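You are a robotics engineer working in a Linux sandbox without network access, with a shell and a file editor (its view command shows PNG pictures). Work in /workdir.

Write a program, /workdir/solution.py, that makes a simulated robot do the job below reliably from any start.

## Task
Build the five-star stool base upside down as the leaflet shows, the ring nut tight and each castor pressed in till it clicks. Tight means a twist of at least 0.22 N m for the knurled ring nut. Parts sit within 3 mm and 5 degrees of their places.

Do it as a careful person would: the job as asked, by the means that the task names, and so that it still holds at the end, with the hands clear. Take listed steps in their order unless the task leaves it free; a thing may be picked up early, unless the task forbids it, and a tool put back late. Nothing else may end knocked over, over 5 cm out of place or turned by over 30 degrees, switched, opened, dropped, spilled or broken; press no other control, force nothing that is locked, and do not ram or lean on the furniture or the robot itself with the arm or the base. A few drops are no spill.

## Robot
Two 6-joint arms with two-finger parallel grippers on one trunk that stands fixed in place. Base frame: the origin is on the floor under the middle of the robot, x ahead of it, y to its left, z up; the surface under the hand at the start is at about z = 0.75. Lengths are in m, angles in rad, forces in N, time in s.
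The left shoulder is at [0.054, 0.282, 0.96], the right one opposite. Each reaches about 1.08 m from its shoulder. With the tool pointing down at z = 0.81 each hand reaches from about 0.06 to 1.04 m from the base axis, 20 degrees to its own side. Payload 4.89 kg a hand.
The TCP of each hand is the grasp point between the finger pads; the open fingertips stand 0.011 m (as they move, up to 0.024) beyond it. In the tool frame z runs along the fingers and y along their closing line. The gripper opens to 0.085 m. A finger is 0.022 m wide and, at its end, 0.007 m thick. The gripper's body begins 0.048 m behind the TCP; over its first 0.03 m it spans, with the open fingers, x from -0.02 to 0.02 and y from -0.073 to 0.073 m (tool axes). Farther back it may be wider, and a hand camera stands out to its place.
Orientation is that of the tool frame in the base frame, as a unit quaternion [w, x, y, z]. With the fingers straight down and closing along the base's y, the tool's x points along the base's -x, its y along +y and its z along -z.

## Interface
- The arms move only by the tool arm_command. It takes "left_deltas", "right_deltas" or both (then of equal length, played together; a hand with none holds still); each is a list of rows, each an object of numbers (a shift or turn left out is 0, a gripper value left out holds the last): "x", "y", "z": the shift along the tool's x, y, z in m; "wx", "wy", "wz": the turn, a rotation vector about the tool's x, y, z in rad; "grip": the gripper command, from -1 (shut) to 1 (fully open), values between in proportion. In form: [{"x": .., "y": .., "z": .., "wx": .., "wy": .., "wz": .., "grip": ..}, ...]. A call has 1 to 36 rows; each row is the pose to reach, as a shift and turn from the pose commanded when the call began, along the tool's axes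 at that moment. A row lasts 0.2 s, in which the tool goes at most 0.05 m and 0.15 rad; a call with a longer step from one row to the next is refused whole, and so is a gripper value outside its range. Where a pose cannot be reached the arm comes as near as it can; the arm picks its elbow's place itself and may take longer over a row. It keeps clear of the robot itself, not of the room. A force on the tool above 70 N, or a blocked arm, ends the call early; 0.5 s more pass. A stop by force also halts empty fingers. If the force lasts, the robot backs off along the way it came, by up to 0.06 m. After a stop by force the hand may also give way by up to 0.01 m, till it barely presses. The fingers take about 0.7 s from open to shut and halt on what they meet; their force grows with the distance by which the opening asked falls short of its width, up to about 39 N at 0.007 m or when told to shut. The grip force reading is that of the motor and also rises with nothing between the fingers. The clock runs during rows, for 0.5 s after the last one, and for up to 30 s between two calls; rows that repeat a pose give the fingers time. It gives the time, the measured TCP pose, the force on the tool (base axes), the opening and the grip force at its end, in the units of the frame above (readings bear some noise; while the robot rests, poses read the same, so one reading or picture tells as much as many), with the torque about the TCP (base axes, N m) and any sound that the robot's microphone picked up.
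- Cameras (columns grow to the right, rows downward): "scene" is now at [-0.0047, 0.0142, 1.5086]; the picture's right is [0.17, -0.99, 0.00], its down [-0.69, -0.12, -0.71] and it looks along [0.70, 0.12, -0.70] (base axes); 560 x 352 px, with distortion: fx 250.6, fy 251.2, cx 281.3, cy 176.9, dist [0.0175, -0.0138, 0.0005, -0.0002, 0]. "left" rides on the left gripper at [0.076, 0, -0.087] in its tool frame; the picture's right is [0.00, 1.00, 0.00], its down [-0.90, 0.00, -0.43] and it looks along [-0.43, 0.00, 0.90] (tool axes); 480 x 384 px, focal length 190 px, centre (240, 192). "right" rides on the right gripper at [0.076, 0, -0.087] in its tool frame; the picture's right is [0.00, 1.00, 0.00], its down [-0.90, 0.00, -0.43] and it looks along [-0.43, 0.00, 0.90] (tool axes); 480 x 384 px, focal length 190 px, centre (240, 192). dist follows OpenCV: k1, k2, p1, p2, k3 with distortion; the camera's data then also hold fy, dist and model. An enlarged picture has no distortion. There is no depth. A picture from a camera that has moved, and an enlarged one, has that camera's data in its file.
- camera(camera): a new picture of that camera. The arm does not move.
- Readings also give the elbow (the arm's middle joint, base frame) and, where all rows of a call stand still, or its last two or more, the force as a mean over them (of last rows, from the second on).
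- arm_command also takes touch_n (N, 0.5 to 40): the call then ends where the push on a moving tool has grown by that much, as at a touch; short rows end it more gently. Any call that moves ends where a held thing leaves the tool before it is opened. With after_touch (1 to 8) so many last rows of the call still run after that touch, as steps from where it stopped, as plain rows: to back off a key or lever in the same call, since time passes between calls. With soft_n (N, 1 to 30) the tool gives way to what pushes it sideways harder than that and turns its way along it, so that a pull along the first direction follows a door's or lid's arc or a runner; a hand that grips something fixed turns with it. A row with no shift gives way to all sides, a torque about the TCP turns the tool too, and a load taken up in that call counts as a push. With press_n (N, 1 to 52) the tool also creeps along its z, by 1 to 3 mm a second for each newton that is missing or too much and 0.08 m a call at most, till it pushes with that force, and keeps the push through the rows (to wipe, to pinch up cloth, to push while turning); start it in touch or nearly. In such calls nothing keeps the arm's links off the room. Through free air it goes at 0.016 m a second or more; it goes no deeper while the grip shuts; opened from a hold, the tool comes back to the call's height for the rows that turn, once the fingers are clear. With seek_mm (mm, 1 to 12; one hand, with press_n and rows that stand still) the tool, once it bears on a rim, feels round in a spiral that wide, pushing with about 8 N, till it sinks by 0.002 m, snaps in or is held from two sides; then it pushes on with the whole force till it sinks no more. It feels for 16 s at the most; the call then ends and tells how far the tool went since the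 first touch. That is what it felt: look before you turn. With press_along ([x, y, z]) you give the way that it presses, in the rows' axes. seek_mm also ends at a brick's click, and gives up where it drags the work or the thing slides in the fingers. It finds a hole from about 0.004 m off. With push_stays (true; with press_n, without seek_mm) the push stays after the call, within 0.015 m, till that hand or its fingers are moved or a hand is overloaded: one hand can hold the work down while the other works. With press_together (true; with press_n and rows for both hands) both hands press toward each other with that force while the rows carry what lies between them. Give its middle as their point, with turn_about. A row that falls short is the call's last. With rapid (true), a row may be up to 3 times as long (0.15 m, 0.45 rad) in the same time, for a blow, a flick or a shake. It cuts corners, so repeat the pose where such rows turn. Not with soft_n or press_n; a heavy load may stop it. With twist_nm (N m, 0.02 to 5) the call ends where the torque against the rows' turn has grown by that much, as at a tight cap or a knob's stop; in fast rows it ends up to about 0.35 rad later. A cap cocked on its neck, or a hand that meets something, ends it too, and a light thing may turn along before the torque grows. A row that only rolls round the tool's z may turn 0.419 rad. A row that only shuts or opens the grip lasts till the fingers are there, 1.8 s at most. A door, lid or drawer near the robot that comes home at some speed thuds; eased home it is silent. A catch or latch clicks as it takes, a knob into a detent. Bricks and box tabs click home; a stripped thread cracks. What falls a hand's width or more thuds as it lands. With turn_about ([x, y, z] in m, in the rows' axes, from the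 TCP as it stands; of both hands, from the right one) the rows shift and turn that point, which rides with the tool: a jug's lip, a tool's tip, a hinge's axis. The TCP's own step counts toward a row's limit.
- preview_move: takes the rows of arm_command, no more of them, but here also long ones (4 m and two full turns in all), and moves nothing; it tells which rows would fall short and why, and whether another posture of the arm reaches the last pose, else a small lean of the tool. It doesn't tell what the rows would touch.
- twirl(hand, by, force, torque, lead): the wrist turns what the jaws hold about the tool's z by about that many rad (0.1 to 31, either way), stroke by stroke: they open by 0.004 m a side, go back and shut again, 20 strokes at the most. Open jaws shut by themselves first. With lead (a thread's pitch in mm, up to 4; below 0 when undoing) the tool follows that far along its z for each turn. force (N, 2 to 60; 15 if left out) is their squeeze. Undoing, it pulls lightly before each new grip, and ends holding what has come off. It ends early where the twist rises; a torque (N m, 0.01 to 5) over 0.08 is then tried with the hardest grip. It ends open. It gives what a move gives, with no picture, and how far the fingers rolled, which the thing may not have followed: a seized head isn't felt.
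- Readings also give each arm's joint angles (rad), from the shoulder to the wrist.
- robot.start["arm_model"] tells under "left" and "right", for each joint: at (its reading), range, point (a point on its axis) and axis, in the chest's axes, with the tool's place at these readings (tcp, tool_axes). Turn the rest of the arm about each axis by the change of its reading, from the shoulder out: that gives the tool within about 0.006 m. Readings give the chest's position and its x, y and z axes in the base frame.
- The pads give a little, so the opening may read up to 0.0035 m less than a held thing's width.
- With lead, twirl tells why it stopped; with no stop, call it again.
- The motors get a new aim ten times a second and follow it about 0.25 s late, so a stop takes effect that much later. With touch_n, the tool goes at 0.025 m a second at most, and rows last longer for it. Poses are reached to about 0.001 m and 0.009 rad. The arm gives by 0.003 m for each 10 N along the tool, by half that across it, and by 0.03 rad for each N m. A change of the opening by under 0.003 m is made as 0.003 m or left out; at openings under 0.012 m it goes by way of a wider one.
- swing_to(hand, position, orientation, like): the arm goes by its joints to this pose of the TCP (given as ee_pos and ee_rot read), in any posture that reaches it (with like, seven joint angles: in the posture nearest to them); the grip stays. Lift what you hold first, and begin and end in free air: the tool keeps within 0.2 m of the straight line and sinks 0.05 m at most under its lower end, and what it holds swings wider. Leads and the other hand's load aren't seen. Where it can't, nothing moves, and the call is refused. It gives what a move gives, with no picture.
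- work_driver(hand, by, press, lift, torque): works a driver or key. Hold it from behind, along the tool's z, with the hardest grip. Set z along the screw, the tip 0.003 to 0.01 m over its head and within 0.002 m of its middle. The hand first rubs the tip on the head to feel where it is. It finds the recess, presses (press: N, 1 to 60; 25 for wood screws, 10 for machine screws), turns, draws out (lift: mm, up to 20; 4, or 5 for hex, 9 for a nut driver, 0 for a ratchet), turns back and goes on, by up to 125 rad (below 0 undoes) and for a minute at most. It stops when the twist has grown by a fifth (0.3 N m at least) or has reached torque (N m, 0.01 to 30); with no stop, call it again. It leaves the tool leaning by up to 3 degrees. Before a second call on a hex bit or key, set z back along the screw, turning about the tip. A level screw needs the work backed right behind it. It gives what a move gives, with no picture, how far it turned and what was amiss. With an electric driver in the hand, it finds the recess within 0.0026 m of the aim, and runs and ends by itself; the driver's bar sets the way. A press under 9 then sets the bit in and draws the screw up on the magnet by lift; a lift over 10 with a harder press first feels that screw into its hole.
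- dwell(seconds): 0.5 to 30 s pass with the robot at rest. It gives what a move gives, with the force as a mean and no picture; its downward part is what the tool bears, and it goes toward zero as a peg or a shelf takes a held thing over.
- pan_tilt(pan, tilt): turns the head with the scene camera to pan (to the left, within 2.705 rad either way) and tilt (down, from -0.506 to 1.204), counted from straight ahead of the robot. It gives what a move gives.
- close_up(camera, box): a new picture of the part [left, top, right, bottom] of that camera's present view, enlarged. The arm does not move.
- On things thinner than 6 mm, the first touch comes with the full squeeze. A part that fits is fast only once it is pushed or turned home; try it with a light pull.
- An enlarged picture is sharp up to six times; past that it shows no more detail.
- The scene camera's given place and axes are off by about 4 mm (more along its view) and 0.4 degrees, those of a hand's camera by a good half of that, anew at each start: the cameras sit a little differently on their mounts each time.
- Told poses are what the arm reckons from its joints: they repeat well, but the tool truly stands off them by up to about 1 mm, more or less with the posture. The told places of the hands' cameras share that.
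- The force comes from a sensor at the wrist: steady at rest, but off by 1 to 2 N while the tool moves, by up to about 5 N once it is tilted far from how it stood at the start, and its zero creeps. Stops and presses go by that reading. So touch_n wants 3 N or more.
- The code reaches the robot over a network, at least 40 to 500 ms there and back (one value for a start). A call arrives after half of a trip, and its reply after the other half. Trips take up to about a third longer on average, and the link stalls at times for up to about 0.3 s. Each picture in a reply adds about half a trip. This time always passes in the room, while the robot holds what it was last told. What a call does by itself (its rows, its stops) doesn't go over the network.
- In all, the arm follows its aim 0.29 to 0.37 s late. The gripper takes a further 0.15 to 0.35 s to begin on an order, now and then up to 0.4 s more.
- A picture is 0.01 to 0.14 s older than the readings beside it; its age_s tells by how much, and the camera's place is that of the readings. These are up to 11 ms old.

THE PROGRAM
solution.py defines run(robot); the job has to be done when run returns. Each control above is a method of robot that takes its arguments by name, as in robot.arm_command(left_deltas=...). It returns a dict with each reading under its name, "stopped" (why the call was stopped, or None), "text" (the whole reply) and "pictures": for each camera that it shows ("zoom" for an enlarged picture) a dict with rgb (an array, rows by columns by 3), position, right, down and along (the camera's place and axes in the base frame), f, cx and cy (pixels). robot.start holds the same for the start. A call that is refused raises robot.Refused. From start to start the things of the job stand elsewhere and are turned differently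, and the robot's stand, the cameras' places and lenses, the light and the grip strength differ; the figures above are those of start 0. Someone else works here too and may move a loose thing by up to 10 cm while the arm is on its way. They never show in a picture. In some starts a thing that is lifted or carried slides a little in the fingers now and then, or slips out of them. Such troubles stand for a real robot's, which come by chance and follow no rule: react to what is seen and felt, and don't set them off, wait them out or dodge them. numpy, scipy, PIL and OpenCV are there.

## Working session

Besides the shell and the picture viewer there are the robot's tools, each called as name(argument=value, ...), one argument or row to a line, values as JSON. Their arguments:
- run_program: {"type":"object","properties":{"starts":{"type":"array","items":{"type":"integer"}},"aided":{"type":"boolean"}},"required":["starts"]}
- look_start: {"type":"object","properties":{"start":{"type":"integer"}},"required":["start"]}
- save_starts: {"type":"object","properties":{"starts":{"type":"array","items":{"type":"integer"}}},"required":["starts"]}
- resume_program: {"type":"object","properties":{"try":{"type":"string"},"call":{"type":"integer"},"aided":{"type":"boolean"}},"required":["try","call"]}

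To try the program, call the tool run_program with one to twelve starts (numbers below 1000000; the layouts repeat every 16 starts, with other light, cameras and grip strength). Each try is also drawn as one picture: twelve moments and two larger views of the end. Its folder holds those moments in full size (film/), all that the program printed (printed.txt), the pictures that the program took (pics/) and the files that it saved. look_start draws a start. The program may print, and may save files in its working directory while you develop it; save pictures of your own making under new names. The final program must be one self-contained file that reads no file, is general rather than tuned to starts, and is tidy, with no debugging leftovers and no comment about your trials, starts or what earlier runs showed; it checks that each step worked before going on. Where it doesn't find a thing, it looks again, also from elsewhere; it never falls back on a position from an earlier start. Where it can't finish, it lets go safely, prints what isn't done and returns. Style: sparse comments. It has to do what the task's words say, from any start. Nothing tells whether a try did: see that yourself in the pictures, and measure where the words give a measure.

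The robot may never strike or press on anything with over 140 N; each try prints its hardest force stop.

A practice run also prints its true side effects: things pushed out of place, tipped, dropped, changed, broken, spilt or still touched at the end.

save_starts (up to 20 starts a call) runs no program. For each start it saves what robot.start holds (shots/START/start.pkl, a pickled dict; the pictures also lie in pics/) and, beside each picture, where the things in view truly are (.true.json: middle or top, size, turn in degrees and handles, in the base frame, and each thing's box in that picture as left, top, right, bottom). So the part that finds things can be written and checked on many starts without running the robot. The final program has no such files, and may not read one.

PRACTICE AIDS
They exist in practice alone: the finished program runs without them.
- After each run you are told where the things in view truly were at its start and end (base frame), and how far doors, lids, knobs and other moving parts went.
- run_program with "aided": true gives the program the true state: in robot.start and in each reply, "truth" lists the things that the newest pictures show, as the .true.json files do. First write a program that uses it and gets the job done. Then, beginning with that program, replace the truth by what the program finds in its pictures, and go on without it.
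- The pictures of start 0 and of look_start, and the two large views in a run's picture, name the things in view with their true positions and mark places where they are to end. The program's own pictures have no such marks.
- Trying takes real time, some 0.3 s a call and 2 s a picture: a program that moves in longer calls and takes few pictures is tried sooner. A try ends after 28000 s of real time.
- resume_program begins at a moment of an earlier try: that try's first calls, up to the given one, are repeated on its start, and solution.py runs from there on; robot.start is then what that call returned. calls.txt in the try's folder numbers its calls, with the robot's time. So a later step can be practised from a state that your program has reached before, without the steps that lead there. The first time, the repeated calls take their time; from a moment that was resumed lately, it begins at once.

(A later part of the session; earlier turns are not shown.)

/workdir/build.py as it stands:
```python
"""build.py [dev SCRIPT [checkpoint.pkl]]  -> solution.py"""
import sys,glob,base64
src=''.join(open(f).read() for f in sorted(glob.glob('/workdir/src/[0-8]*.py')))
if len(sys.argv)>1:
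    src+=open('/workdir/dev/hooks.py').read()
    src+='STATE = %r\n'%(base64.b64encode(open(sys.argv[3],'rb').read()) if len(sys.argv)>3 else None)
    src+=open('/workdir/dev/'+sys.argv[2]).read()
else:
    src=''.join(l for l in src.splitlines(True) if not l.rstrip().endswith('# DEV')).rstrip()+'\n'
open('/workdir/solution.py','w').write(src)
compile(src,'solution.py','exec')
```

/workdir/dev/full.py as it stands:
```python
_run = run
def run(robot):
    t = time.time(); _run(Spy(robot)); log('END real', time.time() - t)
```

```bash
cd /workdir; cat src/50_arm.py src/60_plan.py
```

```text
# ---------------------------------------------------------------- arms

DOWN = np.diag([-1.0, 1, -1, 1])
OPEN = 85.2
Posture = namedtuple('Posture', 'slack roll links')


class Setback(Exception):
    """A step did not work, and may be tried again."""


def fingertip(gap):
    """How far the fingertips stand beyond the TCP."""
    return np.sqrt(57.15 ** 2 - (gap / 2 - 5.9) ** 2) - 32.85


class Gripper(Shape):
    middle, radius = np.array([0, 0, -25.0]), 90.0
    BODY = [(0, 0, -120, 44), (0, 0, -175, 48), (-42, 0, -103, 24), (82, 0, -101, 23), (52, 0, -110, 18)]

    def __init__(self, gap):
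        self.side, self.tip = gap / 2, fingertip(gap)
        finger = [(x, out, back, 0) for x in (-11, -4, 4, 11) for out, back in
                  [(0, 0), (7, 0), (14, 7), (5, 12), (14, 18), (5, 26), (14, 32)]]
        finger += [(x, out, back, 7) for x in (-10, 10) for out, back in [(12, 48), (26, 57), (28, 80)]]
        balls = [(x, s * (self.side + out), self.tip - back, r) for x, out, back, r in finger for s in (-1, 1)]
        self.balls = np.array(balls + [(0, y, -70, 24) for y in (-25, 25)] + self.BODY)

    def solid(self, x, y, z):
        out, back = np.abs(y) - self.side, self.tip - z
        return joined(common(np.abs(x) - 11.5, slab(out, 0, 15), slab(back, 0, 50)),
                      common(np.abs(x) - 19, out - 36, 36 - back, self.side * (34 - back) / 60 - out),
                      common(np.abs(x) - 30, np.abs(y) - 45, z + 48))


class Hand:
    def __init__(self, robot, name, side):
        self.robot, self.name, self.side = robot, name, side
        self.base = np.array([60, 420 * side, 960])
        self.mount, self.cast = np.eye(4), None
        self.calibrated = self.parked = False
        self.load = self.hold = None
        self.read(robot.start)
        self.lens = robot.start['pictures'][name]
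        self.camera = inv(self.pose) @ camera_pose(self.lens)

    def read(self, reply):
        w, x, y, z = reply[self.name + '_ee_rot']
        self.pose = frame(*Rotation.from_quat([x, y, z, w]).as_matrix().T,
                          1000 * np.array(reply[self.name + '_ee_pos']))
        self.gap = 1000 * reply[self.name + '_finger_gap']
        self.force = np.array(reply[self.name + '_contact_force'])
        self.torque = np.array(reply[self.name + '_wrist_torque'])
        self.reply = reply
        if self.load:
            self.load.pose = self.pose @ self.hold

    def wrist(self, origins, axes):
        """The wrist's middle, the axis of the arm's pitch joints, and that of its fifth joint."""
        wrist = origins - 242 * axes - self.base
        bearing = (np.arctan2(wrist[:, 1], wrist[:, 0])
                   + self.side * np.arcsin(np.minimum(134 / norm(wrist[:, :2], axis=1), 1)))
        pitch = np.column_stack([-np.sin(bearing), np.cos(bearing), 0 * bearing])
        return wrist, pitch, unit(np.cross(axes, pitch))

    def posture(self, poses):
        """For a stack of poses: the reach to spare, the last joint's angle, and points of the links."""
        x, z = poses[:, :3, 0], poses[:, :3, 2]
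        wrist, pitch, fifth = self.wrist(poses[:, :3, 3], z)
        bend = wrist - 100 * fifth
        end = bend + 134 * self.side * pitch
        span = norm(end, axis=1, keepdims=True)
        elbow = end / 2 + np.cross(end / span, pitch) * np.sqrt(np.maximum(408.5 ** 2 - span ** 2 / 4, 0))
        links = [wrist, bend, (bend + end) / 2, end, (3 * end + elbow) / 4, (end + elbow) / 2]
        roll = np.arctan2((np.cross(z, fifth) * x).sum(axis=1), -(fifth * x).sum(axis=1))
        return Posture(817 - span[:, 0], roll, np.stack(links, axis=1) + self.base)

    def route(self, goal):
        """Close-set poses from here to the goal, within the last joint's range."""
        ends = np.array([self.pose, goal])
        rolls = self.posture(ends).roll
        way, swing = norm(goal[:3, 3] - self.pose[:3, 3]), norm(goal[:3, 2] - self.pose[:3, 2])
        rows = int(max(way / 44, np.hypot(1.25 * swing, np.ptp(rolls)) / 0.125)) + 1
        origins, z, roll = (np.linspace(a, b, 3 * rows + 1) for a, b in (ends[:, :3, 3], ends[:, :3, 2], rolls[:, None]))
        z = unit(z)
        fifth = self.wrist(origins, z)[2]
        x = np.cross(z, fifth) * np.sin(roll) - fifth * np.cos(roll)
        return np.array([frame(*columns) for columns in zip(x, np.cross(z, x), z, origins)])

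    def move(self, *poses, gap=None, pace=48.0, swing=0.145, **options):
        """Goes through the poses, by at most pace and swing a row. Tells whether it got there unstopped."""
        path = [self.pose]
        for pose in poses:
            start = path[-1]
            way, spin = pose[:3, 3] - start[:3, 3], rotvec(inv(start) @ pose)
            count = int(max(norm(way) / pace, norm(spin) / swing)) + 1
            path += [shift(way * k / count) @ start @ turn(spin * k / count) for k in range(1, count + 1)]
        for first in range(0, len(path) - 1, 36):
            steps = inv(path[first]) @ path[first + 1:first + 37]
            rows = [dict(zip(('x', 'y', 'z', 'wx', 'wy', 'wz'), np.r_[step[:3, 3] / 1000, rotvec(step)].tolist()))
                    for step in steps]
            if gap is not None:
                rows[0]['grip'] = float(np.clip(2 * gap / OPEN - 1, -1, 1))
            self.read(self.robot.arm_command(**{self.name + '_deltas': rows}, **options))
            if self.reply['stopped']:
                return False
        return True

    def grip(self, gap):
        self.move(self.pose, gap=gap)

    def align(self, pose):
        for _ in range(3):
            if not self.move(pose):
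                return False
            if np.abs(pose[:2, 3] - self.pose[:2, 3]).max() < 0.6:
                break
        return norm(pose[:3, 3] - self.pose[:3, 3]) < 3

    def look(self, points=None):
        """A picture of the camera's whole field, or enlarged to these points."""
        if points is None:
            picture = self.robot.camera(camera=self.name)['pictures'][self.name]
        else:
            size = np.array(np.shape(self.lens['rgb'])[1::-1])
            local = apply(inv(self.pose @ self.camera @ self.mount), points)
            pixels = np.clip(local[:, :2] / np.maximum(local[:, 2:], 1) * self.lens['f'] + size / 2, 0, size)
            half = size / 2 * max((np.ptp(pixels, axis=0) / size).max(), 0.2)
            centre = np.clip((pixels.min(axis=0) + pixels.max(axis=0)) / 2, half, size - half)
            box = np.clip([centre - half, centre + half], 0, size).ravel().tolist()
            picture = self.robot.close_up(camera=self.name, box=box)['pictures']['zoom']
        view = View(picture, self)
        view.screens = [(Gripper(self.gap), self.pose)]
        return view


# ---------------------------------------------------------------- grips and their choice

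Grip = namedtuple('Grip', 'pose width cost')
Seat = namedtuple('Seat', 'parent place')
Plan = namedtuple('Plan', 'cost hand thing grip opening seat goal')


def pinch(contact, attitude, width, depth, cost=0.0, aside=0.0):
    """A grip, in the part's frame, whose fingertips reach that deep past the point of contact."""
    return Grip(shift(contact) @ attitude @ shift(aside, 0, depth - fingertip(width)), width, cost)


def tilted(degrees):
    return DOWN @ turn(Y * degrees * DEG)


def rim_grips(width, height, floor):
    return [pinch(Z * height, spin @ tilted(tilt), width,
                  (height - floor - 11 * abs(np.sin(tilt * DEG))) / np.cos(tilt * DEG), abs(tilt) / 20)
            for spin in spins(15) for tilt in (0, -10, 10, -20, 20, -30, 30, -40, 40)]


def tread_grips():
    """Grips across the wheels' rims, for a castor that lies on its side."""
    for face, bearing, tilt, depth, flip in product((-1, 1), range(-180, 180, 20), (0, 15, 30, 42, 52),
                                                    (12, 2), spins(180)):
        skew = min(abs(bearing), 180 - abs(bearing))
        if skew <= 60:
            attitude = turn(Y * bearing * DEG) @ turn(X * face * 90 * DEG) @ turn(Z * face * 90 * DEG)
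            closing = attitude[:3, 1] * -np.sign(attitude[2, 1].round(3))
            hood, other = 29.3 * np.cos(max(8 - skew, 0) * DEG), max(29.3 * np.cos((8 + skew) * DEG), 25)
            yield pinch(CASTOR.middle + closing * (hood - other) / 2, attitude @ tilted(tilt) @ flip,
                        hood + other, depth, 1.5 + skew / 60 + (12 - depth) / 20)


PRESS_GRIP = pinch(Z * 58, DOWN, 49, 15)
GRIPS = {
    HUB: rim_grips(44.8, 54, 41),
    LEG: [pinch((x, 0, 19), tilted(tilt), 28.3, 11, abs(x - 105) / 30 + abs(tilt) / 20)
          for x in (105, 88, 125) for tilt in (0, -15, 15, -30, 30)],
    PLATE: rim_grips(55.4, 12, 5.5),
    NUT: rim_grips(56.5, 10, 2.5, upright=True),
    SLEEVE: [pinch(Z * 21.75, spin @ tilted(tilt), 23, 5, abs(aside) / 20, aside=aside)
             for spin in spins(15) for tilt in range(-50, 51, 10) for aside in ((0, -5, 5) if abs(tilt) > 25 else (0,))],
    CASTOR: [PRESS_GRIP, *tread_grips()] + [pinch(CASTOR.middle, spin @ tilted(tilt), 49, 13, 1 + side)
                                            for side, spin in enumerate(spins(180)) for tilt in range(-162, 163, 9)],
}
SEATS = {
    LEG: (HUB, spins(72)),
    PLATE: (HUB, [shift(Z * 36)]),
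    NUT: (PLATE, [shift(Z * 16)]),
    SLEEVE: (LEG, [shift(193, 0, 13.8)]),
    CASTOR: (SLEEVE, [shift(Z * 4.4)]),
}


def squared_up(thing):
    """The thing's pose; a round one's is turned about its axis till its y axis is level."""
    if not thing.shape.round or tilt_of(thing.pose) < 3 * DEG:
        return thing.pose
    z = thing.pose[:3, 2]
    y = unit(np.cross(Z, z))
    return frame(np.cross(y, z), y, z, thing.pose[:3, 3])


class Planner:
    def __init__(self, bench, hands):
        self.bench, self.hands = bench, hands
        self.site = None

    def clearance(self, hand, poses, gap, skip=()):
        balls = Gripper(gap).balls
        return np.minimum(self.bench.room(apply(poses, balls[:, :3]), skip, balls[:, 3]).min(axis=1),
                          self.bench.room(hand.posture(poses).links, skip, 68.0).min(axis=1))

    def strain(self, hand, poses, rise=50):
        """How awkward these poses are for the arm; infinite where it can't work in them."""
        low, high = hand.posture(poses), hand.posture(shift(Z * rise) @ poses)
        slack, tilt = np.minimum(low.slack, high.slack), np.pi - tilt_of(poses)
        cost = (tilt / 0.7) ** 2 + np.maximum(1 - slack / 40, 0) + np.maximum(np.abs(low.roll) - 2.4, 0) * 2
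        return np.where((slack > 8) & (np.abs(low.roll) < 2.95) & (tilt < 56 * DEG), cost, np.inf)

    def effort(self, hand, poses, width, skip):
        """The cost of opening and shutting round that width at each pose, and the opening to use."""
        cost, opening = self.strain(hand, poses), np.zeros(len(poses))
        able = np.isfinite(cost)
        if able.any():
            shut, narrow, wide = (self.clearance(hand, poses[able], width + play, skip) for play in (0, 8, 18))
            roomy = wide > np.minimum(shut, 4)
            room = np.minimum(shut, narrow)
            cost[able] += np.where(room > 1, 3 / np.maximum(room, 1), np.inf) + 0.5 * ~roomy
            opening[able] = width + np.where(roomy, 18, 8)
        return cost, opening

    def picks(self, hand, thing):
        """Plans without a goal yet, cheapest first."""
        grips = GRIPS[thing.shape]
        thing.pose = squared_up(thing)
        poses = thing.pose @ np.array([grip.pose for grip in grips])
        slant = np.abs(poses[:, 2, 1])
        keep = np.flatnonzero(slant < (0.2 if thing.shape.round else 0.45))
        plans = []
        for width in {grips[k].width for k in keep}:
            alike = [k for k in keep if grips[k].width == width]
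            cost, opening = self.effort(hand, poses[alike], width, [thing])
            cost += 2 * slant[alike] + np.maximum(-poses[alike, 2, 0], 0) + 3 * thing.failures + hand.parked
            cost += 0.1 * np.abs(hand.posture(poses[alike]).roll - hand.posture(hand.pose[None]).roll)
            plans += [Plan(c + grips[k].cost, hand, thing, grips[k], o, None, None)
                      for k, c, o in zip(alike, cost, opening) if np.isfinite(c)]
        return sorted(plans, key=lambda plan: plan.cost)

    def best(self, things, goals):
        """The cheapest plan for one of the things and one of the goals, each a cost, a seat and a pose."""
        best = Plan(np.inf, *[None] * 6)
        picks = [pick for hand in self.hands for thing in things for pick in self.picks(hand, thing) if goals]
        costs = np.array([cost for cost, _, _ in goals])
        poses = np.array([shift(Z * 10 * bool(seat)) @ pose for _, seat, pose in goals])
        for pick in sorted(picks, key=lambda plan: plan.cost):
            if pick.cost >= best.cost:
                break
            hand, tools = pick.hand, poses @ pick.grip.pose
            roll = hand.posture(tools).roll - hand.posture((pick.thing.pose @ pick.grip.pose)[None]).roll
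            across = -hand.side * poses[:, 1, 3] * (goals[0][1] is not None)
            base = pick.cost + costs + 0.1 * np.abs(roll) + (across - across.min()) / 250
            least = base + self.strain(hand, tools)
            hopeful = [k for k in np.argsort(least)[:24] if least[k] < best.cost - 0.3]
            if hopeful:
                cost = base[hopeful] + self.effort(hand, tools[hopeful], pick.grip.width, [pick.thing])[0]
                if cost.min() < best.cost:
                    _, seat, goal = goals[hopeful[cost.argmin()]]
                    best = pick._replace(cost=cost.min(), seat=seat, goal=goal)
        return best if best.hand else None

    def choose_site(self):
        """A place for the star, clear of the boards, where the left hand reaches every leg and socket."""
        hub, boards = self.bench.all(HUB)[0], self.bench.all(LEG_BOARD, CASTOR_BOARD)
        between = np.mean([board.pose[:3, 3] for board in boards], axis=0)
        front = min(apply(board.pose, board.shape.hull)[:, 0].min() for board in boards)
        sites = [shift(between[0] + x, between[1] + y, TABLE) @ spin
                 for x in range(-80, 1, 10) for y in range(-40, 61, 20) for spin in spins(4, 72)]

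        def cost(site):
            legs = site @ np.array(spins(72))
            tools = np.vstack([legs @ GRIPS[LEG][0].pose, legs @ shift(193, 0, 20) @ PRESS_GRIP.pose])
            sockets = apply(legs, (193, 0, 4))
            room = min(board.shape.distance(board.pose, sockets).min() for board in boards)
            return (self.strain(self.hands[0], tools).max() + max(60 - room, 0) / 15
                    + max(front - sockets[:, 0].min(), 0) / 20 + norm(site[:3, 3] - hub.pose[:3, 3]) / 1000)

        self.site = min(sites, key=cost)
        log('site', self.site[:3, 3], rotvec(self.site)[2] / DEG, cost(self.site))  # DEV

    def from_star(self, points):
        """How far the points are from where the whole star stands or is to stand."""
        site = next((hub.pose for hub in self.bench.seated(HUB)), self.site)
        points = points * (1, 1, 0) + Z * (TABLE + 10)
        return joined(HUB.distance(site, points) - 15, *(LEG.distance(site @ spin, points) for spin in spins(72)))

    def in_the_way(self):
        return [thing for thing in self.bench.loose(PLATE, NUT, SLEEVE, CASTOR)
                if self.from_star(apply(thing.pose, thing.shape.hull)).min() < 22]

    def to_seat(self, things):
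        shape = things[0].shape
        if shape is HUB:
            return self.best(things, [(0, None, self.site @ spin) for spin in spins(72)])
        holder, places = SEATS[shape]
        seats = [Seat(parent, place) for parent in self.bench.seated(holder) for place in places
                 if not any(other.seat.parent is parent and np.allclose(other.seat.place, place)
                            for other in self.bench.seated(shape))]
        return self.best(things, [(0, seat, seat.parent.pose @ seat.place @ spin)
                                  for seat in seats for spin in spins(360 if shape is LEG else 15)])

    def spots(self, thing):
        """Free places on the bench between the boards, each with a cost."""
        spots = self.site[:3, 3] + disc(260, 25)
        spots = spots[spots[:, 0] > self.site[0, 3] - 150 + thing.shape.radius]
        others = [other.shape.distance(other.pose, spots + Z * z) for other in self.bench.things
                  for z in (4, 25) if other is not thing]
        room = joined(self.from_star(spots), *others) - min(thing.shape.radius, 50)
        cost = 30 / np.maximum(room, 1) + norm(spots - self.hands[0].base, axis=1) / 400
        return [(cost[k], spots[k]) for k in np.argsort(cost) if room[k] > 24]

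    def aside(self, things):
        """A plan that lays one of the things on a free place, from where the left hand can take it."""
        for thing in sorted(things, key=lambda thing: thing.failures):
            shape, goals, taken = thing.shape, [], []
            for cost, spot in self.spots(thing):
                if all(norm(spot - other) > 70 for other in taken):
                    taken.append(spot)
                    outward = unit(spot - self.hands[0].base)
                    for (k, rest), spin in product(enumerate(shape.rests[:2 if shape.round else 4]), spins(15)):
                        pose = spin @ rest @ shift(-shape.middle)
                        goals.append((cost + 0.7 * k + 2 * outward @ pose[:3, 2], None,
                                      shift(spot - Z * shape.bottom(pose)) @ pose))
            if plan := self.best([thing], goals):
                return plan
```

```bash
cd /workdir; cat src/70_job.py
```

```text
# ---------------------------------------------------------------- the job

PITCH = 3.0
TIGHT = 0.35


def lifted(pose, height):
    """The tool drawn off upward, in the plane of its pads."""
    return shift(unit(Z - pose[2, 1] * pose[:3, 1]) * height) @ pose


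def require(condition, trouble):
    if not condition:
        raise Setback(trouble)
    return condition


class Job:
    def __init__(self, robot):
        self.robot = robot
        self.hands = self.left, self.right = Hand(robot, 'left', 1), Hand(robot, 'right', -1)
        self.bench = Bench()
        self.planner = Planner(self.bench, self.hands)
        self.unsure = True
        self.viewpoints = cycle([(600, 0), (690, 70), (620, -70)])

    # moving

    def travel(self, hand, goal, gap=None):
        """Goes to the goal, as low as what lies on the way allows."""
        path = hand.route(goal)
        for height in np.arange(path[:, 2, 3].min(), 1100, 8):
            path[:, 2, 3] = np.maximum(path[:, 2, 3], height)
            room = self.planner.clearance(hand, path, max(gap or 0, hand.gap), [hand.load]).min()
            if hand.load:
                room = min(room, self.bench.room(apply(path @ hand.hold, hand.load.shape.hull), [hand.load]).min())
            if room > (16 if hand.load else 30):
                break
        require(hand.move(path[0], *path[::3], path[-1], goal, gap=gap), 'the way was not clear, or the part slipped')

    def park(self, hand):
        if not hand.parked:
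            self.travel(hand, shift(430, 50 + 670 * hand.side, 1150) @ DOWN)
            hand.parked = True

    def use(self, hand):
        self.park(self.right if hand is self.left else self.left)
        hand.parked = False

    def release(self, hand, opening):
        hand.load = None
        hand.grip(opening)
        hand.move(lifted(hand.pose, 45), pace=25)

    # looking

    def view_from(self, hand, place):
        self.travel(hand, shift(place) @ tilted(-10) @ shift(-hand.camera[:3, 3]), OPEN)

    def survey(self):
        """Looks over the whole bench, and brings what is known of it up to date."""
        bench, wide, tiles = self.bench, [], []
        x, aside = next(self.viewpoints)
        for hand, y in sorted([(self.left, 470), (self.right, -150)], key=lambda entry: entry[0].parked):
            hand.parked = False
            self.view_from(hand, (x, y + aside, 1280))
            wide.append(hand.look())
            hand.cast = wide[-1].cast()
            tiles += [hand.look(np.array([(ahead, y + side + half, TABLE + 20) for half in (-215, 215)]))
                      for ahead in (640, 920) for side in (-160, 160)]
        for shape in LEG_BOARD, CASTOR_BOARD, LEAFLET:
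            bench.find(shape, 1, wide)
        require(len(bench.all(LEG_BOARD, CASTOR_BOARD)) == 2, 'a board was not found')
        if bench.seated(HUB):
            self.check_star()
        for thing in bench.loose(*KIT):
            view = max(tiles, key=lambda tile: tile.inset(thing.middle))
            if fit(thing.shape, thing.pose, [view], LEVEL).score < 0.7:
                bench.things.remove(thing)
        for shape in sorted(KIT, key=lambda shape: -shape.radius):
            bench.find(shape, KIT[shape], tiles)

    def check_star(self):
        """Finds what is built so far, and forgets the parts that no longer sit in it."""
        self.use(self.left)
        centre = self.bench.seated(HUB)[0].middle
        self.view_from(self.left, (centre[0] - 70, centre[1], 1200))
        view = self.left.look(centre + disc(300, 100))
        require(self.bench.follow_star(view), 'the base was not found')
        for leg in self.bench.seated(LEG):
            self.measure(leg, view, FLAT)

    def match(self, thing, view, spread):
        view.screens[1:] = [(other.shape, other.pose) for other in self.bench.all(*KIT) if other is not thing]
        match = settle(thing.shape, fit(thing.shape, thing.pose, [view], spread), [view], spread)
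        if spread is FREE and thing is not view.hand.load:
            match = flattened(thing.shape, match, [view])
        note(thing, view, match)  # DEV
        return match

    def measure(self, thing, view, spread=FREE):
        match = self.match(thing, view, spread)
        if match.score > 0.55:
            self.bench.displace(thing, match.pose)
        return match.score > 0.55

    def inspect(self, hand, thing, spread=FREE):
        return self.measure(thing, hand.look(around(thing.middle, thing.shape.radius + 12)), spread)

    def search_near(self, hand, thing):
        """Looks round the place where the thing was."""
        self.bench.things.remove(thing)
        self.view_from(hand, thing.middle + (-110, 0, 330))
        count = len(self.bench.all(thing.shape)) + 1
        require(self.bench.find(thing.shape, count, [hand.look(thing.middle + disc(130 + thing.shape.radius, 20))]),
                f'a {thing.shape.name} is not where it was')
        return self.bench.things[-1]

    def calibrate(self, hand, thing):
        """Finds how the camera sits on its mount, from views of one part from several sides."""
        views, pose = [], thing.pose
        for yaw, tilt in (100, 10), (0, 20), (-100, 10), (0, -15):
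            tool = shift(thing.middle) @ turn(Z * yaw * DEG) @ tilted(tilt) @ shift(-15, 0, -125)
            lean = np.cross(unit(thing.middle - hand.base), Z) * 4 * DEG
            for _ in range(12):
                if hand.posture(tool[None]).slack < 15:
                    tool = about(thing.middle, lean) @ tool
            self.travel(hand, tool, OPEN)
            views.append(hand.look(around(thing.middle, thing.shape.radius + 10)))
            require(self.measure(thing, views[-1]), f'a {thing.shape.name} is not where it was')
        match = fit_mount(thing.shape, thing.pose, views)
        log('mount', hand.name, hand.mount[:3, 3], rotvec(hand.mount) / DEG, match.score, match.pose[:3, 3])  # DEV
        if match.score < 0.7:
            hand.mount = np.eye(4)
            raise Setback('the views do not agree')
        thing.pose, hand.calibrated = match.pose, True

    # handling

    def approach(self, things, choose):
        """Brings a hand over one of the things, and gives the plan that a close look bears out."""
        plan = require(choose(things), f'no way to take a {things[0].shape.name}')
        for turn_number in range(5):
            hand, thing = plan.hand, plan.thing
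            self.use(hand)
            if not hand.calibrated:
                self.calibrate(hand, min(self.bench.loose(thing.shape), key=lambda it: norm(it.middle - hand.base)))
            self.travel(hand, lifted(thing.pose @ plan.grip.pose, 55), plan.opening)
            seen = self.inspect(hand, thing)
            thing = thing if seen else self.search_near(hand, thing)
            plan = require(choose([thing]), f'no way to take a {thing.shape.name}')
            change = inv(hand.pose) @ lifted(thing.pose @ plan.grip.pose, 55)
            if seen and plan.hand is hand and (norm(rotvec(change)) < 0.4 or turn_number > 1):
                return plan
        raise Setback(f'a {things[0].shape.name} keeps moving')

    def grasp(self, hand, thing, tool, width, opening):
        if norm(rotvec(inv(hand.pose) @ tool)) > 0.4:
            self.travel(hand, lifted(tool, 50), opening)
        hand.move(lifted(tool, 48), gap=opening)
        require(hand.move(tool, touch_n=8), f'the fingers met something at a {thing.shape.name}')
        hand.grip(0)
        log('  grip', hand.gap, width, hand.force)  # DEV
        require(abs(hand.gap - width) < 4.5, f'the fingers missed a {thing.shape.name}')

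    def carry(self, things, choose):
        plan = self.approach(things, choose)
        hand, thing, grip = plan.hand, plan.thing, plan.grip
        log('carry', thing.shape.name, hand.name, 'cost', plan.cost, thing.middle, 'to', 'seat' if plan.seat else 'spot', plan.goal[:3, 3], 'tilts', 180 - tilt_of(thing.pose @ grip.pose) / DEG, 180 - tilt_of(plan.goal @ grip.pose) / DEG)  # DEV
        thing.failures += 1
        self.grasp(hand, thing, thing.pose @ grip.pose, grip.width, plan.opening)
        hand.load, hand.hold = thing, inv(grip.pose)
        require(hand.move(shift(Z * 24) @ hand.pose, pace=13), f'a {thing.shape.name} slipped')
        if plan.seat:
            self.insert(plan)
        else:
            self.set_down(hand, plan.goal)
            if thing.shape is HUB:
                thing.seat, thing.home = Seat(None, plan.goal), True
        thing.failures -= 1

    def set_down(self, hand, pose):
        thing = hand.load
        self.travel(hand, shift(Z * 20) @ pose @ inv(hand.hold))
        hand.move(shift(Z * -3) @ pose @ inv(hand.hold), touch_n=4)
        self.release(hand, hand.gap + 14)
        thing.pose = pose

    def line_up(self, hand, seat):
        """Sets the held part just over its seat, with both in one picture. Gives the pose that it is to reach."""
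        thing, parent = hand.load, seat.parent
        for _ in range(4):
            mouth = apply(parent.pose @ seat.place, Z * 20)
            view = hand.look(np.vstack([around(thing.middle, thing.shape.radius + 6),
                                        around(mouth, 30 if thing.shape in (SLEEVE, CASTOR) else 65)]))
            require(self.measure(thing, view), f'a {thing.shape.name} shifted in the fingers')
            hand.hold = inv(hand.pose) @ thing.pose
            require(self.measure(parent, view, FLAT), f'the {parent.shape.name} is not where it was')
            goal = parent.pose @ seat.place
            if thing.shape is not LEG:
                goal = shift(goal[:3, 3]) @ turn(bend(thing.pose[:3, 2], Z)) @ attitude_of(thing.pose)
            over = shift(Z * (thing.shape.stroke + 4)) @ goal
            close = apart(thing.shape, thing.pose, over) < 3
            log('  off', thing.pose[:3, 3] - goal[:3, 3], rotvec(inv(goal) @ thing.pose) / DEG)  # DEV
            require(hand.align(over @ inv(hand.hold)), f'a {thing.shape.name} could not be lined up')
            if close:
                break
        return goal

    def insert(self, plan):
        hand, thing, shape = plan.hand, plan.thing, plan.thing.shape
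        self.travel(hand, shift(Z * (shape.stroke + 16)) @ plan.goal @ inv(hand.hold))
        for _ in range(4):
            goal = self.line_up(hand, plan.seat)
            over, weight = hand.pose, hand.force[2]
            require(hand.move(shift(Z * (-6 if shape is NUT else -10)) @ over, pace=3.5), f'a {shape.name} slipped')
            log('  enter', thing.pose[:3, 3] - goal[:3, 3], hand.force, weight)  # DEV
            if hand.force[2] - weight < 4:
                break
            hand.move(over)
        else:
            raise Setback(f'a {shape.name} would not go in')
        hand.move(shift(Z * (goal[2, 3] - thing.pose[2, 3] - 2)) @ hand.pose, touch_n=6)
        log('  down', thing.pose[:3, 3] - goal[:3, 3], hand.force)  # DEV
        thing.seat = plan.seat
        if plan.grip is PRESS_GRIP:
            return self.press(hand, thing)
        self.release(hand, plan.grip.width + 10)
        if shape not in (NUT, CASTOR):
            self.confirm(hand, thing, goal)

    def confirm(self, hand, thing, goal):
        """Checks by sight that the part sits fully down in its seat."""
        thing.pose = goal
        view = hand.look(around(thing.middle, thing.shape.radius + 12))
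        seated, free = self.match(thing, view, FLAT), self.match(thing, view, FREE)
        thing.home = (seated.score > max(0.55, free.score - 0.15) and apart(thing.shape, seated.pose, goal) < 5
                      and (free.score < seated.score + 0.04 or apply(free.pose, thing.shape.middle)[2] < thing.middle[2] + 2.5))
        thing.pose = seated.pose if thing.home else free.pose
        if not thing.home:
            thing.seat = None
            raise Setback(f'a {thing.shape.name} is not down in its seat')

    def tighten(self, nut):
        """Runs the nut down stroke by stroke, slowly near the end, till the wrist feels it tight."""
        hand, plate, grip = self.left, nut.seat.parent, GRIPS[NUT][0]
        self.use(hand)

        def start():
            tool = shift(nut.pose[:3, 3]) @ grip.pose
            return tool @ turn(Z * (hand.posture(tool[None]).roll[0] - 2.8))

        def screw(angle, swing, **options):
            steps = np.linspace(0, angle, int(angle / swing) + 2)[1:]
            return hand.move(*[hand.pose @ shift(Z * a * PITCH / 2 / np.pi) @ turn(Z * a) for a in steps], swing=0.4, **options)

        self.travel(hand, lifted(start(), 20), 72)
        for _ in range(8):
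            view = hand.look(around(plate.middle + Z * 8, 56))
            require(self.measure(nut, view) and self.measure(plate, view, FLAT), 'the nut is not on the spigot')
            free = (nut.pose[2, 3] - plate.pose[2, 3] - 16.5) / PITCH * 2 * np.pi
            hand.align(start())
            hand.grip(0)
            log('  nut', free, hand.gap, hand.force, hand.torque)  # DEV
            require(abs(hand.gap - grip.width) < 4.5, 'the fingers missed the nut')
            rest, quick = hand.torque[2], np.clip(free, 0.1, 5.3)
            if not (screw(quick, 0.14, twist_nm=TIGHT) and screw(5.4 - quick, 0.06, twist_nm=TIGHT)):
                for _ in range(6):
                    log('  twist', hand.torque, hand.posture(hand.pose[None]).roll)  # DEV
                    nut.home = hand.torque[2] - rest > TIGHT and free < 7
                    if nut.home:
                        break
                    screw(0.03, 0.03)
                self.release(hand, 72)
                require(nut.home, 'the nut is not tight')
                self.inspect(hand, nut)
                return self.check_star()
            nut.pose = shift(Z * -5.4 * PITCH / 2 / np.pi) @ nut.pose
            hand.grip(72)
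            hand.move(*[hand.pose @ turn(Z * -a) for a in np.linspace(0, 5.4, 15)[1:]], swing=0.4)
        raise Setback('the nut does not run down')

    def regrip(self, castor):
        """Takes a castor that stands loose in its sleeve from straight above, and presses it."""
        hand, sleeve = self.left, castor.seat.parent
        self.use(hand)

        def tool():
            upright = shift(sleeve.pose[:2, 3], castor.pose[2, 3]) @ turn(bend(castor.pose[:3, 2], Z)) @ attitude_of(castor.pose)
            tools = upright @ np.array(spins(180)) @ PRESS_GRIP.pose
            return tools[np.argmin(self.planner.strain(hand, tools) + (0, 1.5))]

        self.travel(hand, lifted(tool(), 55), 70)
        if not self.inspect(hand, castor) or tilt_of(castor.pose) > 0.3:
            castor.seat = None
            raise Setback('a castor does not stand in its sleeve')
        self.grasp(hand, castor, tool(), PRESS_GRIP.width, 70)
        hand.load, hand.hold = castor, inv(hand.pose) @ castor.pose
        self.press(hand, castor)

    def press(self, hand, castor):
        """Swivels the held castor to trail outward, and presses it till it clicks."""
        sleeve = castor.seat.parent
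        outward, trail = sleeve.seat.parent.pose[:3, 0], castor.pose[:3, 0]
        roll = hand.posture(hand.pose[None]).roll[0]
        wanted = (roll + np.arctan2(np.cross(trail, outward)[2], trail @ outward) + np.pi) % (2 * np.pi) - np.pi
        hand.move(*hand.route(hand.pose @ turn(Z * (roll - np.clip(wanted, -2.95, 2.95))))[3::3])
        log('  swivelled', castor.pose[:3, 3] - sleeve.pose[:3, 3], hand.force, hand.torque)  # DEV
        for force in 10, 20, 30, 40, 50:
            hand.move(*[hand.pose] * 6, press_n=force)
            log('  press', force, castor.pose[:3, 3] - sleeve.pose[:3, 3], hand.force)  # DEV
            castor.home = 'click' in hand.reply.get('heard', '')
            if castor.home:
                break
        self.release(hand, 66)
        self.inspect(hand, castor)
        require(castor.home, 'a castor did not click')

    # the order of work

    def let_go(self):
        """Lays down whatever a hand holds, and draws the hands off."""
        for hand in self.hands:
            if hand.load and hand.gap > 5 and not hand.load.seat:
                thing = hand.load
                spot = min(self.planner.spots(thing), key=lambda entry: norm(entry[1] - thing.middle))[1]
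                self.set_down(hand, shift(spot[:2] - thing.middle[:2], TABLE - thing.shape.bottom(thing.pose)) @ thing.pose)
            elif hand.pose[2, 3] < 950:
                self.release(hand, hand.gap + 12)

    def advance(self, shape):
        """Takes the next step toward having all parts of that shape home."""
        bench, planner = self.bench, self.planner
        if self.unsure:
            self.let_go()
            self.survey()
            self.unsure = False
        for thing in bench.seated(shape):
            if not thing.home:
                return self.tighten(thing) if shape is NUT else self.regrip(thing)
        things = require(bench.loose(shape), f'a {shape.name} was not found')
        if shape is HUB:
            planner.choose_site()
        if shape in (HUB, LEG) and planner.in_the_way():
            return self.carry(planner.in_the_way(), planner.aside)
        self.carry(things, lambda these: planner.to_seat(these) or planner.aside(these))

    def lacking(self, shape):
        return KIT[shape] - sum(thing.home for thing in self.bench.seated(shape))

    def build(self):
        for shape in KIT:
            setbacks = 0
            for _ in range(40):
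                if not self.lacking(shape) or setbacks > 3:
                    break
                try:
                    self.advance(shape)
                    checkpoint(self)  # DEV
                except (Setback, self.robot.Refused) as trouble:
                    print(f'Trying again: {trouble}.')
                    log('SETBACK', trouble)  # DEV
                    self.unsure, setbacks = True, setbacks + 1
            if self.lacking(shape):
                break


def run(robot):
    job = Job(robot)
    job.build()
    job.let_go()
    for hand in job.hands:
        job.park(hand)
    undone = [f'{job.lacking(shape)} x {shape.name}' for shape in KIT if job.lacking(shape)]
    print('Not fitted: ' + ', '.join(undone) if undone else 'The base is built.')
```

```bash
cd /workdir; sed -i 's/rim_grips(56.5, 10, 2.5, upright=True)/rim_grips(56.5, 10, 2.5)/' src/60_plan.py; cd dev; cat off.py rec.py t5.py t6.py; time python3 t6.py; time python3 t5.py
```

```text
import glob,pickle,time,sys,types
src=''.join(open(f).read() for f in sorted(glob.glob('/workdir/src/[0-8]*.py')))
open("/workdir/dev/sol.py","w").write(src+"\nlog=print\ndef note(*a):pass\ndef checkpoint(*a):pass\n")
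from sol import *
from sheet import *
np.set_printoptions(precision=2,suppress=True,linewidth=200)
def load(run):
    S=pickle.load(open(glob.glob(f'/workdir/runs/{run}/shots.pkl')[0],'rb'))
    H={h:types.SimpleNamespace(mount=np.eye(4),name=h) for h in('left','right')}
    V=[View(s,H[s['hand']]) for s in S]
    for v,s in zip(V,S):v.name=s['name']
    return V
def overlay(v,items,g=.8,text=''):
    im=gam(v.rgb.astype(np.uint8),g).copy()
    for shape,pose in items:
        e=v.visible(shape,pose)
        if not len(e):continue
        p,u,n=v.trace(pose,e);f=v.edges_near(u,n,max(1.3,.55*v.scale(p[0])))[1]
        for a,b in zip(u,f): cv2.circle(im,tuple((a*16).astype(int)),11,(0,255,0) if b else (255,0,255),-1,cv2.LINE_AA,4)
    cv2.putText(im,text,(4,16),0,.5,(255,255,0),1)
    return im
def classes(v):
    im=np.zeros(v.rgb.shape,np.uint8)
    for k,c in dict(green=(0,120,0),wood=(200,160,80),red=(255,0,0),orange=(255,128,0),blue=(0,0,255),dark=(0,0,0),light=(255,255,255)).items(): im[v.colours[k]]=c
    im[v.colours['dark']&v.colours['light']]=128
    return im
from off import *
import os
SH={s.name:s for s in (*KIT,LEAFLET,LEG_BOARD,CASTOR_BOARD)}
def rundir(r): return glob.glob(f'/workdir/runs/{r}*')[0]
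def records(r): return pickle.load(open(rundir(r)+'/records.pkl','rb'))
import json,functools
@functools.cache
def index(r): return [(f[:-4]+'png',json.load(open(f))) for f in sorted(glob.glob(rundir(r)+'/pics/*.json')) if 'true' not in f]
def view_of(r,R):
    P=R['pic']
    f=min(index(r),key=lambda e:norm(np.array(e[1]['position'])-P['position'])*1000+abs(e[1].get('f',0)-P['f'])+abs(e[1]['cx']-P['cx'])+abs(e[1]['cy']-P['cy'])+abs(e[1].get('age_s',0)-P.get('age_s',0)))[0]
    v=View(dict(R['pic'],rgb=np.array(Image.open(f).convert('RGB'))),types.SimpleNamespace(mount=R['mount'],cast=R['cast'],load=None))
    v.screens=[(SH[s] if isinstance(s,str) else Gripper(s),p) for s,p in R['screens']]
    return v
if __name__=='__main__':
    r=sys.argv[1];A=records(r);ims=[]
    for k in map(int,sys.argv[2:]):
        R=A[k];v=view_of(r,R);ims.append(overlay(v,[(SH[R['shape']],R['pose'])],text=f"{k} {R['shape']} {R['score']:.2f}"))
    sheet(ims,'../pics/a.png',3 if len(ims)>4 else 2,1 if len(ims)>4 else 1.4)
from off import *
import os
r='004_start13'
V=load(r)
W=[v for v in V if v.name=='wide'];T=[v for v in V if v.name=='tile']
print(W[0].pose)
for v in W:v.hand.cast=v.cast()
st=pickle.load(open('/workdir/shots/13/start.pkl','rb'))
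job=Job(types.SimpleNamespace(start=st));b=job.bench
print(DOWN @ turn(Y * -0.17)@job.left.camera)
for sh,n,vs in [(LEG_BOARD,1,W),(CASTOR_BOARD,1,W),(LEAFLET,1,W)]+[(s,n,T) for s,n in KIT.items()]:
    b.find(sh,n,vs)
site=shift(715,230,750)
for t in b.all(*KIT):
    t0=time.time()
    goals=[(0,None,site@s@(shift(193,0,30) if t.shape in(SLEEVE,CASTOR) else np.eye(4))@y) for s in spins(72) for y in (spins(15) if t.shape not in (LEG,HUB) else [np.eye(4)])]
    p=job.planner.best([t],goals)
    print(t.shape.name,t.middle,round(tilt_of(t.pose)/DEG),p and (round(p.cost,2),p.hand.name,round(180-tilt_of(t.pose@p.grip.pose)/DEG),round(180-tilt_of(p.goal@p.grip.pose)/DEG),p.opening),round(time.time()-t0,2))
    if t.shape in (HUB,):b.things.remove(t)
from rec import *
A=records('012');ims=[]
for k in 12,13,15,18,19,21:
    R=A[k];v=view_of('012',R);t=time.time();m=settle(CASTOR,fit(CASTOR,R['before'],[v]),[v]);print(k,round(m.score,2),m.pose[:3,3],round(tilt_of(m.pose)/DEG,1),round(time.time()-t,2),(inv(v.screens[0][1])@m.pose)[:3,3])
    ims.append(overlay(v,[(CASTOR,m.pose)]))
sheet(ims,'../pics/a.png',3)
12 0.9 [ 668.09 -141.42  760.31] 1.9 0.26 [-10.1   -0.71 109.22]
13 0.85 [531.06 116.29 773.22] 0.9 0.36 [-12.29  -0.95  86.88]
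15 0.86 [528.16 126.22 791.7 ] 1.9 0.22 [-12.85  -0.71  86.32]
18 0.92 [ 596.66 -208.23  785.32] 92.1 0.25 [ 13.6  -16.67  84.73]
19 0.86 [607.79 343.55 795.65] 3.2 0.24 [ 42.73 -18.75  45.91]
21 0.84 [605.72 342.56 790.94] 0.4 0.24 [ 42.53 -18.53  45.41]
[[   0.      0.82    0.57  600.8 ]
 [   1.     -0.     -0.    469.6 ]
 [  -0.      0.57   -0.82 1279.9 ]
 [   0.      0.      0.      1.  ]]
[[ -0.     0.82   0.58 -88.7 ]
 [  1.    -0.     0.    -1.3 ]
 [  0.     0.58  -0.82  72.23]
 [  0.     0.     0.     1.  ]]
  cand leg board [788. 561. 750.] 0 0.91
  cand castor board [ 762. -113.  750.] 0 0.64
  cand leaflet [1077.  136.  767.] 0 0.9
  cand hub [727. 262. 785.] 0 0.92
  cand leg [626. 559. 789.] 0 0.86
  cand leg [791. 559. 788.] 0 0.86
  cand leg [847. 560. 787.] 0 0.83
  cand leg [681. 559. 789.] 0 0.81
  cand leg [736. 559. 789.] 0 0.81
  cand retaining plate [938. 605. 767.] 0 0.93
  cand ring nut [968. 488. 766.] 0 0.91
  cand sleeve [613. -71. 775.] 0 0.98
  cand sleeve [785. -43. 774.] 0 0.89
  cand sleeve [944.  15. 766.] 0 0.85
  cand sleeve [547. -91. 761.] 79 0.79
  cand sleeve [663.  17. 761.] 80 0.75
  cand castor [ 805. -134.  785.] 90 0.84
  cand castor [ 674. -153.  784.] 107 0.79
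  cand castor [ 933. -169.  783.] 90 0.77
  cand castor [ 675. -253.  775.] 90 0.77
  cand castor [ 562. -179.  777.] 79 0.77
hub [726.97 262.29 785.2 ] 0 (np.float64(0.2), 'left', 0, 0, np.float64(62.8)) 0.03
leg [625.51 558.57 789.07] 0 (np.float64(0.9), 'left', 0, 0, np.float64(46.3)) 0.01
leg [791.47 559.43 787.9 ] 0 (np.float64(0.9), 'left', 0, 0, np.float64(46.3)) 0.01
leg [847.16 559.73 787.24] 0 (np.float64(0.89), 'left', 0, 0, np.float64(46.3)) 0.01
leg [680.71 558.79 789.19] 0 (np.float64(0.9), 'left', 0, 0, np.float64(46.3)) 0.01
leg [736.   559.08 788.56] 0 (np.float64(0.9), 'left', 0, 0, np.float64(46.3)) 0.01
retaining plate [937.97 605.39 767.5 ] 0 (np.float64(1.26), 'left', 0, 0, np.float64(73.4)) 0.1
ring nut [967.77 488.19 765.75] 0 (np.float64(2.28), 'left', 0, 0, np.float64(74.5)) 0.21
sleeve [613.46 -70.96 774.5 ] 0 (np.float64(0.24), 'left', 0, 0, np.float64(41.0)) 0.15
sleeve [785.27 -43.1  774.25] 0 (np.float64(0.26), 'right', 0, 0, np.float64(41.0)) 0.11
sleeve [943.88  14.77 765.54] 0 (np.float64(1.3), 'left', 20, 20, np.float64(41.0)) 0.05
sleeve [547.21 -91.43 761.08] 79 (np.float64(3.3), 'right', 29, 50, np.float64(41.0)) 0.03
sleeve [662.61  17.15 760.63] 80 (np.float64(3.21), 'right', 30, 50, np.float64(41.0)) 0.02
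castor [ 805.34 -134.07  785.  ] 90 (np.float64(4.73), 'left', 42, 48, np.float64(76.02970882825602)) 0.2
castor [ 673.91 -152.73  783.9 ] 107 None 0.06
castor [ 933.44 -168.91  782.72] 90 (np.float64(4.64), 'right', 42, 48, np.float64(76.02970882825602)) 0.09
castor [ 675.38 -252.81  774.5 ] 90 (np.float64(5.1), 'right', 42, 51, np.float64(73.17036447076656)) 0.24
castor [ 562.07 -179.15  776.84] 79 (np.float64(4.93), 'right', 28, 51, np.float64(73.17036447076656)) 0.24
real	0m2.858s
user	0m2.971s
sys	0m0.072s

real	0m21.874s
user	0m21.900s
sys	0m0.523s
```

```bash
cd /workdir; python3 build.py dev full.py
```

```text
(no output)
```

run_program(
  starts=[1,3],
)

```text
start 1: the program ran to its end; ended at 213 s after 109 calls; force stops 0; side effects: none; picture: runs/013_start1/film.png
truly, at the start (base frame, m): slotted hub middle [0.809, 0.273, 0.783], turned -174.0 degrees; aluminium leg middle [0.626, 0.58, 0.777], turned -93.0 degrees; nylon sleeve middle [0.565, -0.012, 0.762], turned 71.0 degrees; aluminium leg middle [0.682, 0.577, 0.777], turned -93.0 degrees; nylon sleeve middle [0.778, -0.046, 0.771], turned 5.0 degrees; aluminium leg middle [0.738, 0.574, 0.777], turned -93.0 degrees; nylon sleeve middle [0.655, -0.113, 0.771], turned -121.0 degrees; aluminium leg middle [0.794, 0.57, 0.777], turned -93.0 degrees; nylon sleeve middle [0.986, -0.011, 0.762], turned 156.0 degrees; aluminium leg middle [0.849, 0.567, 0.777], turned -93.0 degrees; nylon sleeve middle [0.849, -0.034, 0.771], turned -93.0 degrees; retaining plate middle [0.943, 0.607, 0.767], turned -93.0 degrees; push-in castor middle [0.616, -0.193, 0.783], turned 24.0 degrees; push-in castor middle [0.591, -0.107, 0.783], turned -160.0 degrees; push-in castor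 middle [0.77, -0.205, 0.784], turned -29.0 degrees; push-in castor middle [0.82, -0.113, 0.803], turned -90.0 degrees
truly, at the end (base frame, m): slotted hub middle [0.905, 0.516, 0.81], turned -104.0 degrees; aluminium leg middle [0.822, 0.372, 0.77], turned -103.0 degrees; nylon sleeve middle [0.565, -0.012, 0.762], turned 71.0 degrees; aluminium leg middle [0.682, 0.577, 0.777], turned -93.0 degrees; nylon sleeve middle [0.778, -0.046, 0.771], turned 5.0 degrees; aluminium leg middle [0.738, 0.574, 0.777], turned -93.0 degrees; nylon sleeve middle [0.655, -0.113, 0.771], turned -121.0 degrees; aluminium leg middle [0.794, 0.57, 0.777], turned -93.0 degrees; nylon sleeve middle [0.986, -0.011, 0.762], turned 156.0 degrees; aluminium leg middle [0.849, 0.567, 0.777], turned -94.0 degrees; nylon sleeve middle [0.849, -0.034, 0.771], turned -93.0 degrees; retaining plate middle [0.827, 0.799, 0.782], turned -80.0 degrees; push-in castor middle [0.616, -0.193, 0.783], turned 24.0 degrees; push-in castor middle [0.591, -0.107, 0.783], turned -160.0 degrees; push-in castor middle [0.77, -0.205, 0.784], turned -29.0 degrees; push-in castor middle [0.82, -0.113, 0.803], turned -90.0 degrees
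Trying again: the hub is not where it was.
Trying again: the base was not found.
Trying again: the base was not found.
Trying again: the base was not found.
Not fitted: 5 x leg, 1 x retaining plate, 1 x ring nut, 5 x sleeve, 5 x castor

start 3: the program ran to its end; ended at 357 s after 217 calls; force stops 0; side effects: none; picture: runs/013_start3/film.png
truly, at the start (base frame, m): slotted hub middle [0.78, 0.237, 0.783], turned -13.0 degrees; aluminium leg middle [0.607, 0.574, 0.777], turned -90.0 degrees; nylon sleeve middle [0.683, -0.083, 0.772], turned 76.0 degrees; aluminium leg middle [0.663, 0.574, 0.777], turned -90.0 degrees; nylon sleeve middle [0.755, -0.104, 0.771], turned 113.0 degrees; aluminium leg middle [0.719, 0.574, 0.777], turned -90.0 degrees; nylon sleeve middle [0.683, -0.129, 0.771], turned -125.0 degrees; aluminium leg middle [0.775, 0.574, 0.777], turned -90.0 degrees; nylon sleeve middle [0.797, -0.049, 0.771], turned -14.0 degrees; aluminium leg middle [0.831, 0.574, 0.777], turned -90.0 degrees; nylon sleeve middle [0.918, -0.07, 0.771], turned 61.0 degrees; retaining plate middle [0.922, 0.62, 0.767], turned -90.0 degrees; push-in castor middle [0.599, -0.202, 0.783], turned 0.0 degrees; push-in castor middle [0.618, -0.112, 0.783], turned 12.0 degrees; push-in castor middle [0.702, -0.189, 0.783], turned 85.0 degrees; push-in castor middle [0.847, -0.108, 0.783], turned 69.0 degrees
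truly, at the end (base frame, m): slotted hub middle [0.726, 0.231, 0.783], turned 19.0 degrees; aluminium leg middle [0.631, 0.156, 0.768], turned -144.0 degrees; nylon sleeve middle [0.683, -0.083, 0.772], turned 76.0 degrees; aluminium leg middle [0.63, 0.295, 0.768], turned 145.0 degrees; nylon sleeve middle [0.755, -0.104, 0.771], turned 113.0 degrees; aluminium leg middle [0.764, 0.341, 0.768], turned 72.0 degrees; nylon sleeve middle [0.683, -0.129, 0.771], turned -125.0 degrees; aluminium leg middle [0.765, 0.114, 0.768], turned -72.0 degrees; nylon sleeve middle [0.797, -0.049, 0.771], turned -14.0 degrees; aluminium leg middle [0.847, 0.228, 0.768], turned 0.0 degrees; nylon sleeve middle [0.918, -0.07, 0.771], turned 61.0 degrees; retaining plate middle [0.727, 0.227, 0.794], turned -108.0 degrees; push-in castor middle [0.599, -0.202, 0.783], turned 0.0 degrees; push-in castor middle [0.618, -0.112, 0.783], turned 12.0 degrees; push-in castor middle [0.702, -0.189, 0.783], turned 85.0 degrees; push-in castor middle [0.847, -0.108, 0.783], turned 69.0 degrees
Trying again: the hub is not where it was.
Trying again: no way to take a ring nut.
Trying again: no way to take a ring nut.
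Trying again: no way to take a ring nut.
Trying again: no way to take a ring nut.
Not fitted: 1 x ring nut, 5 x sleeve, 5 x castor
```

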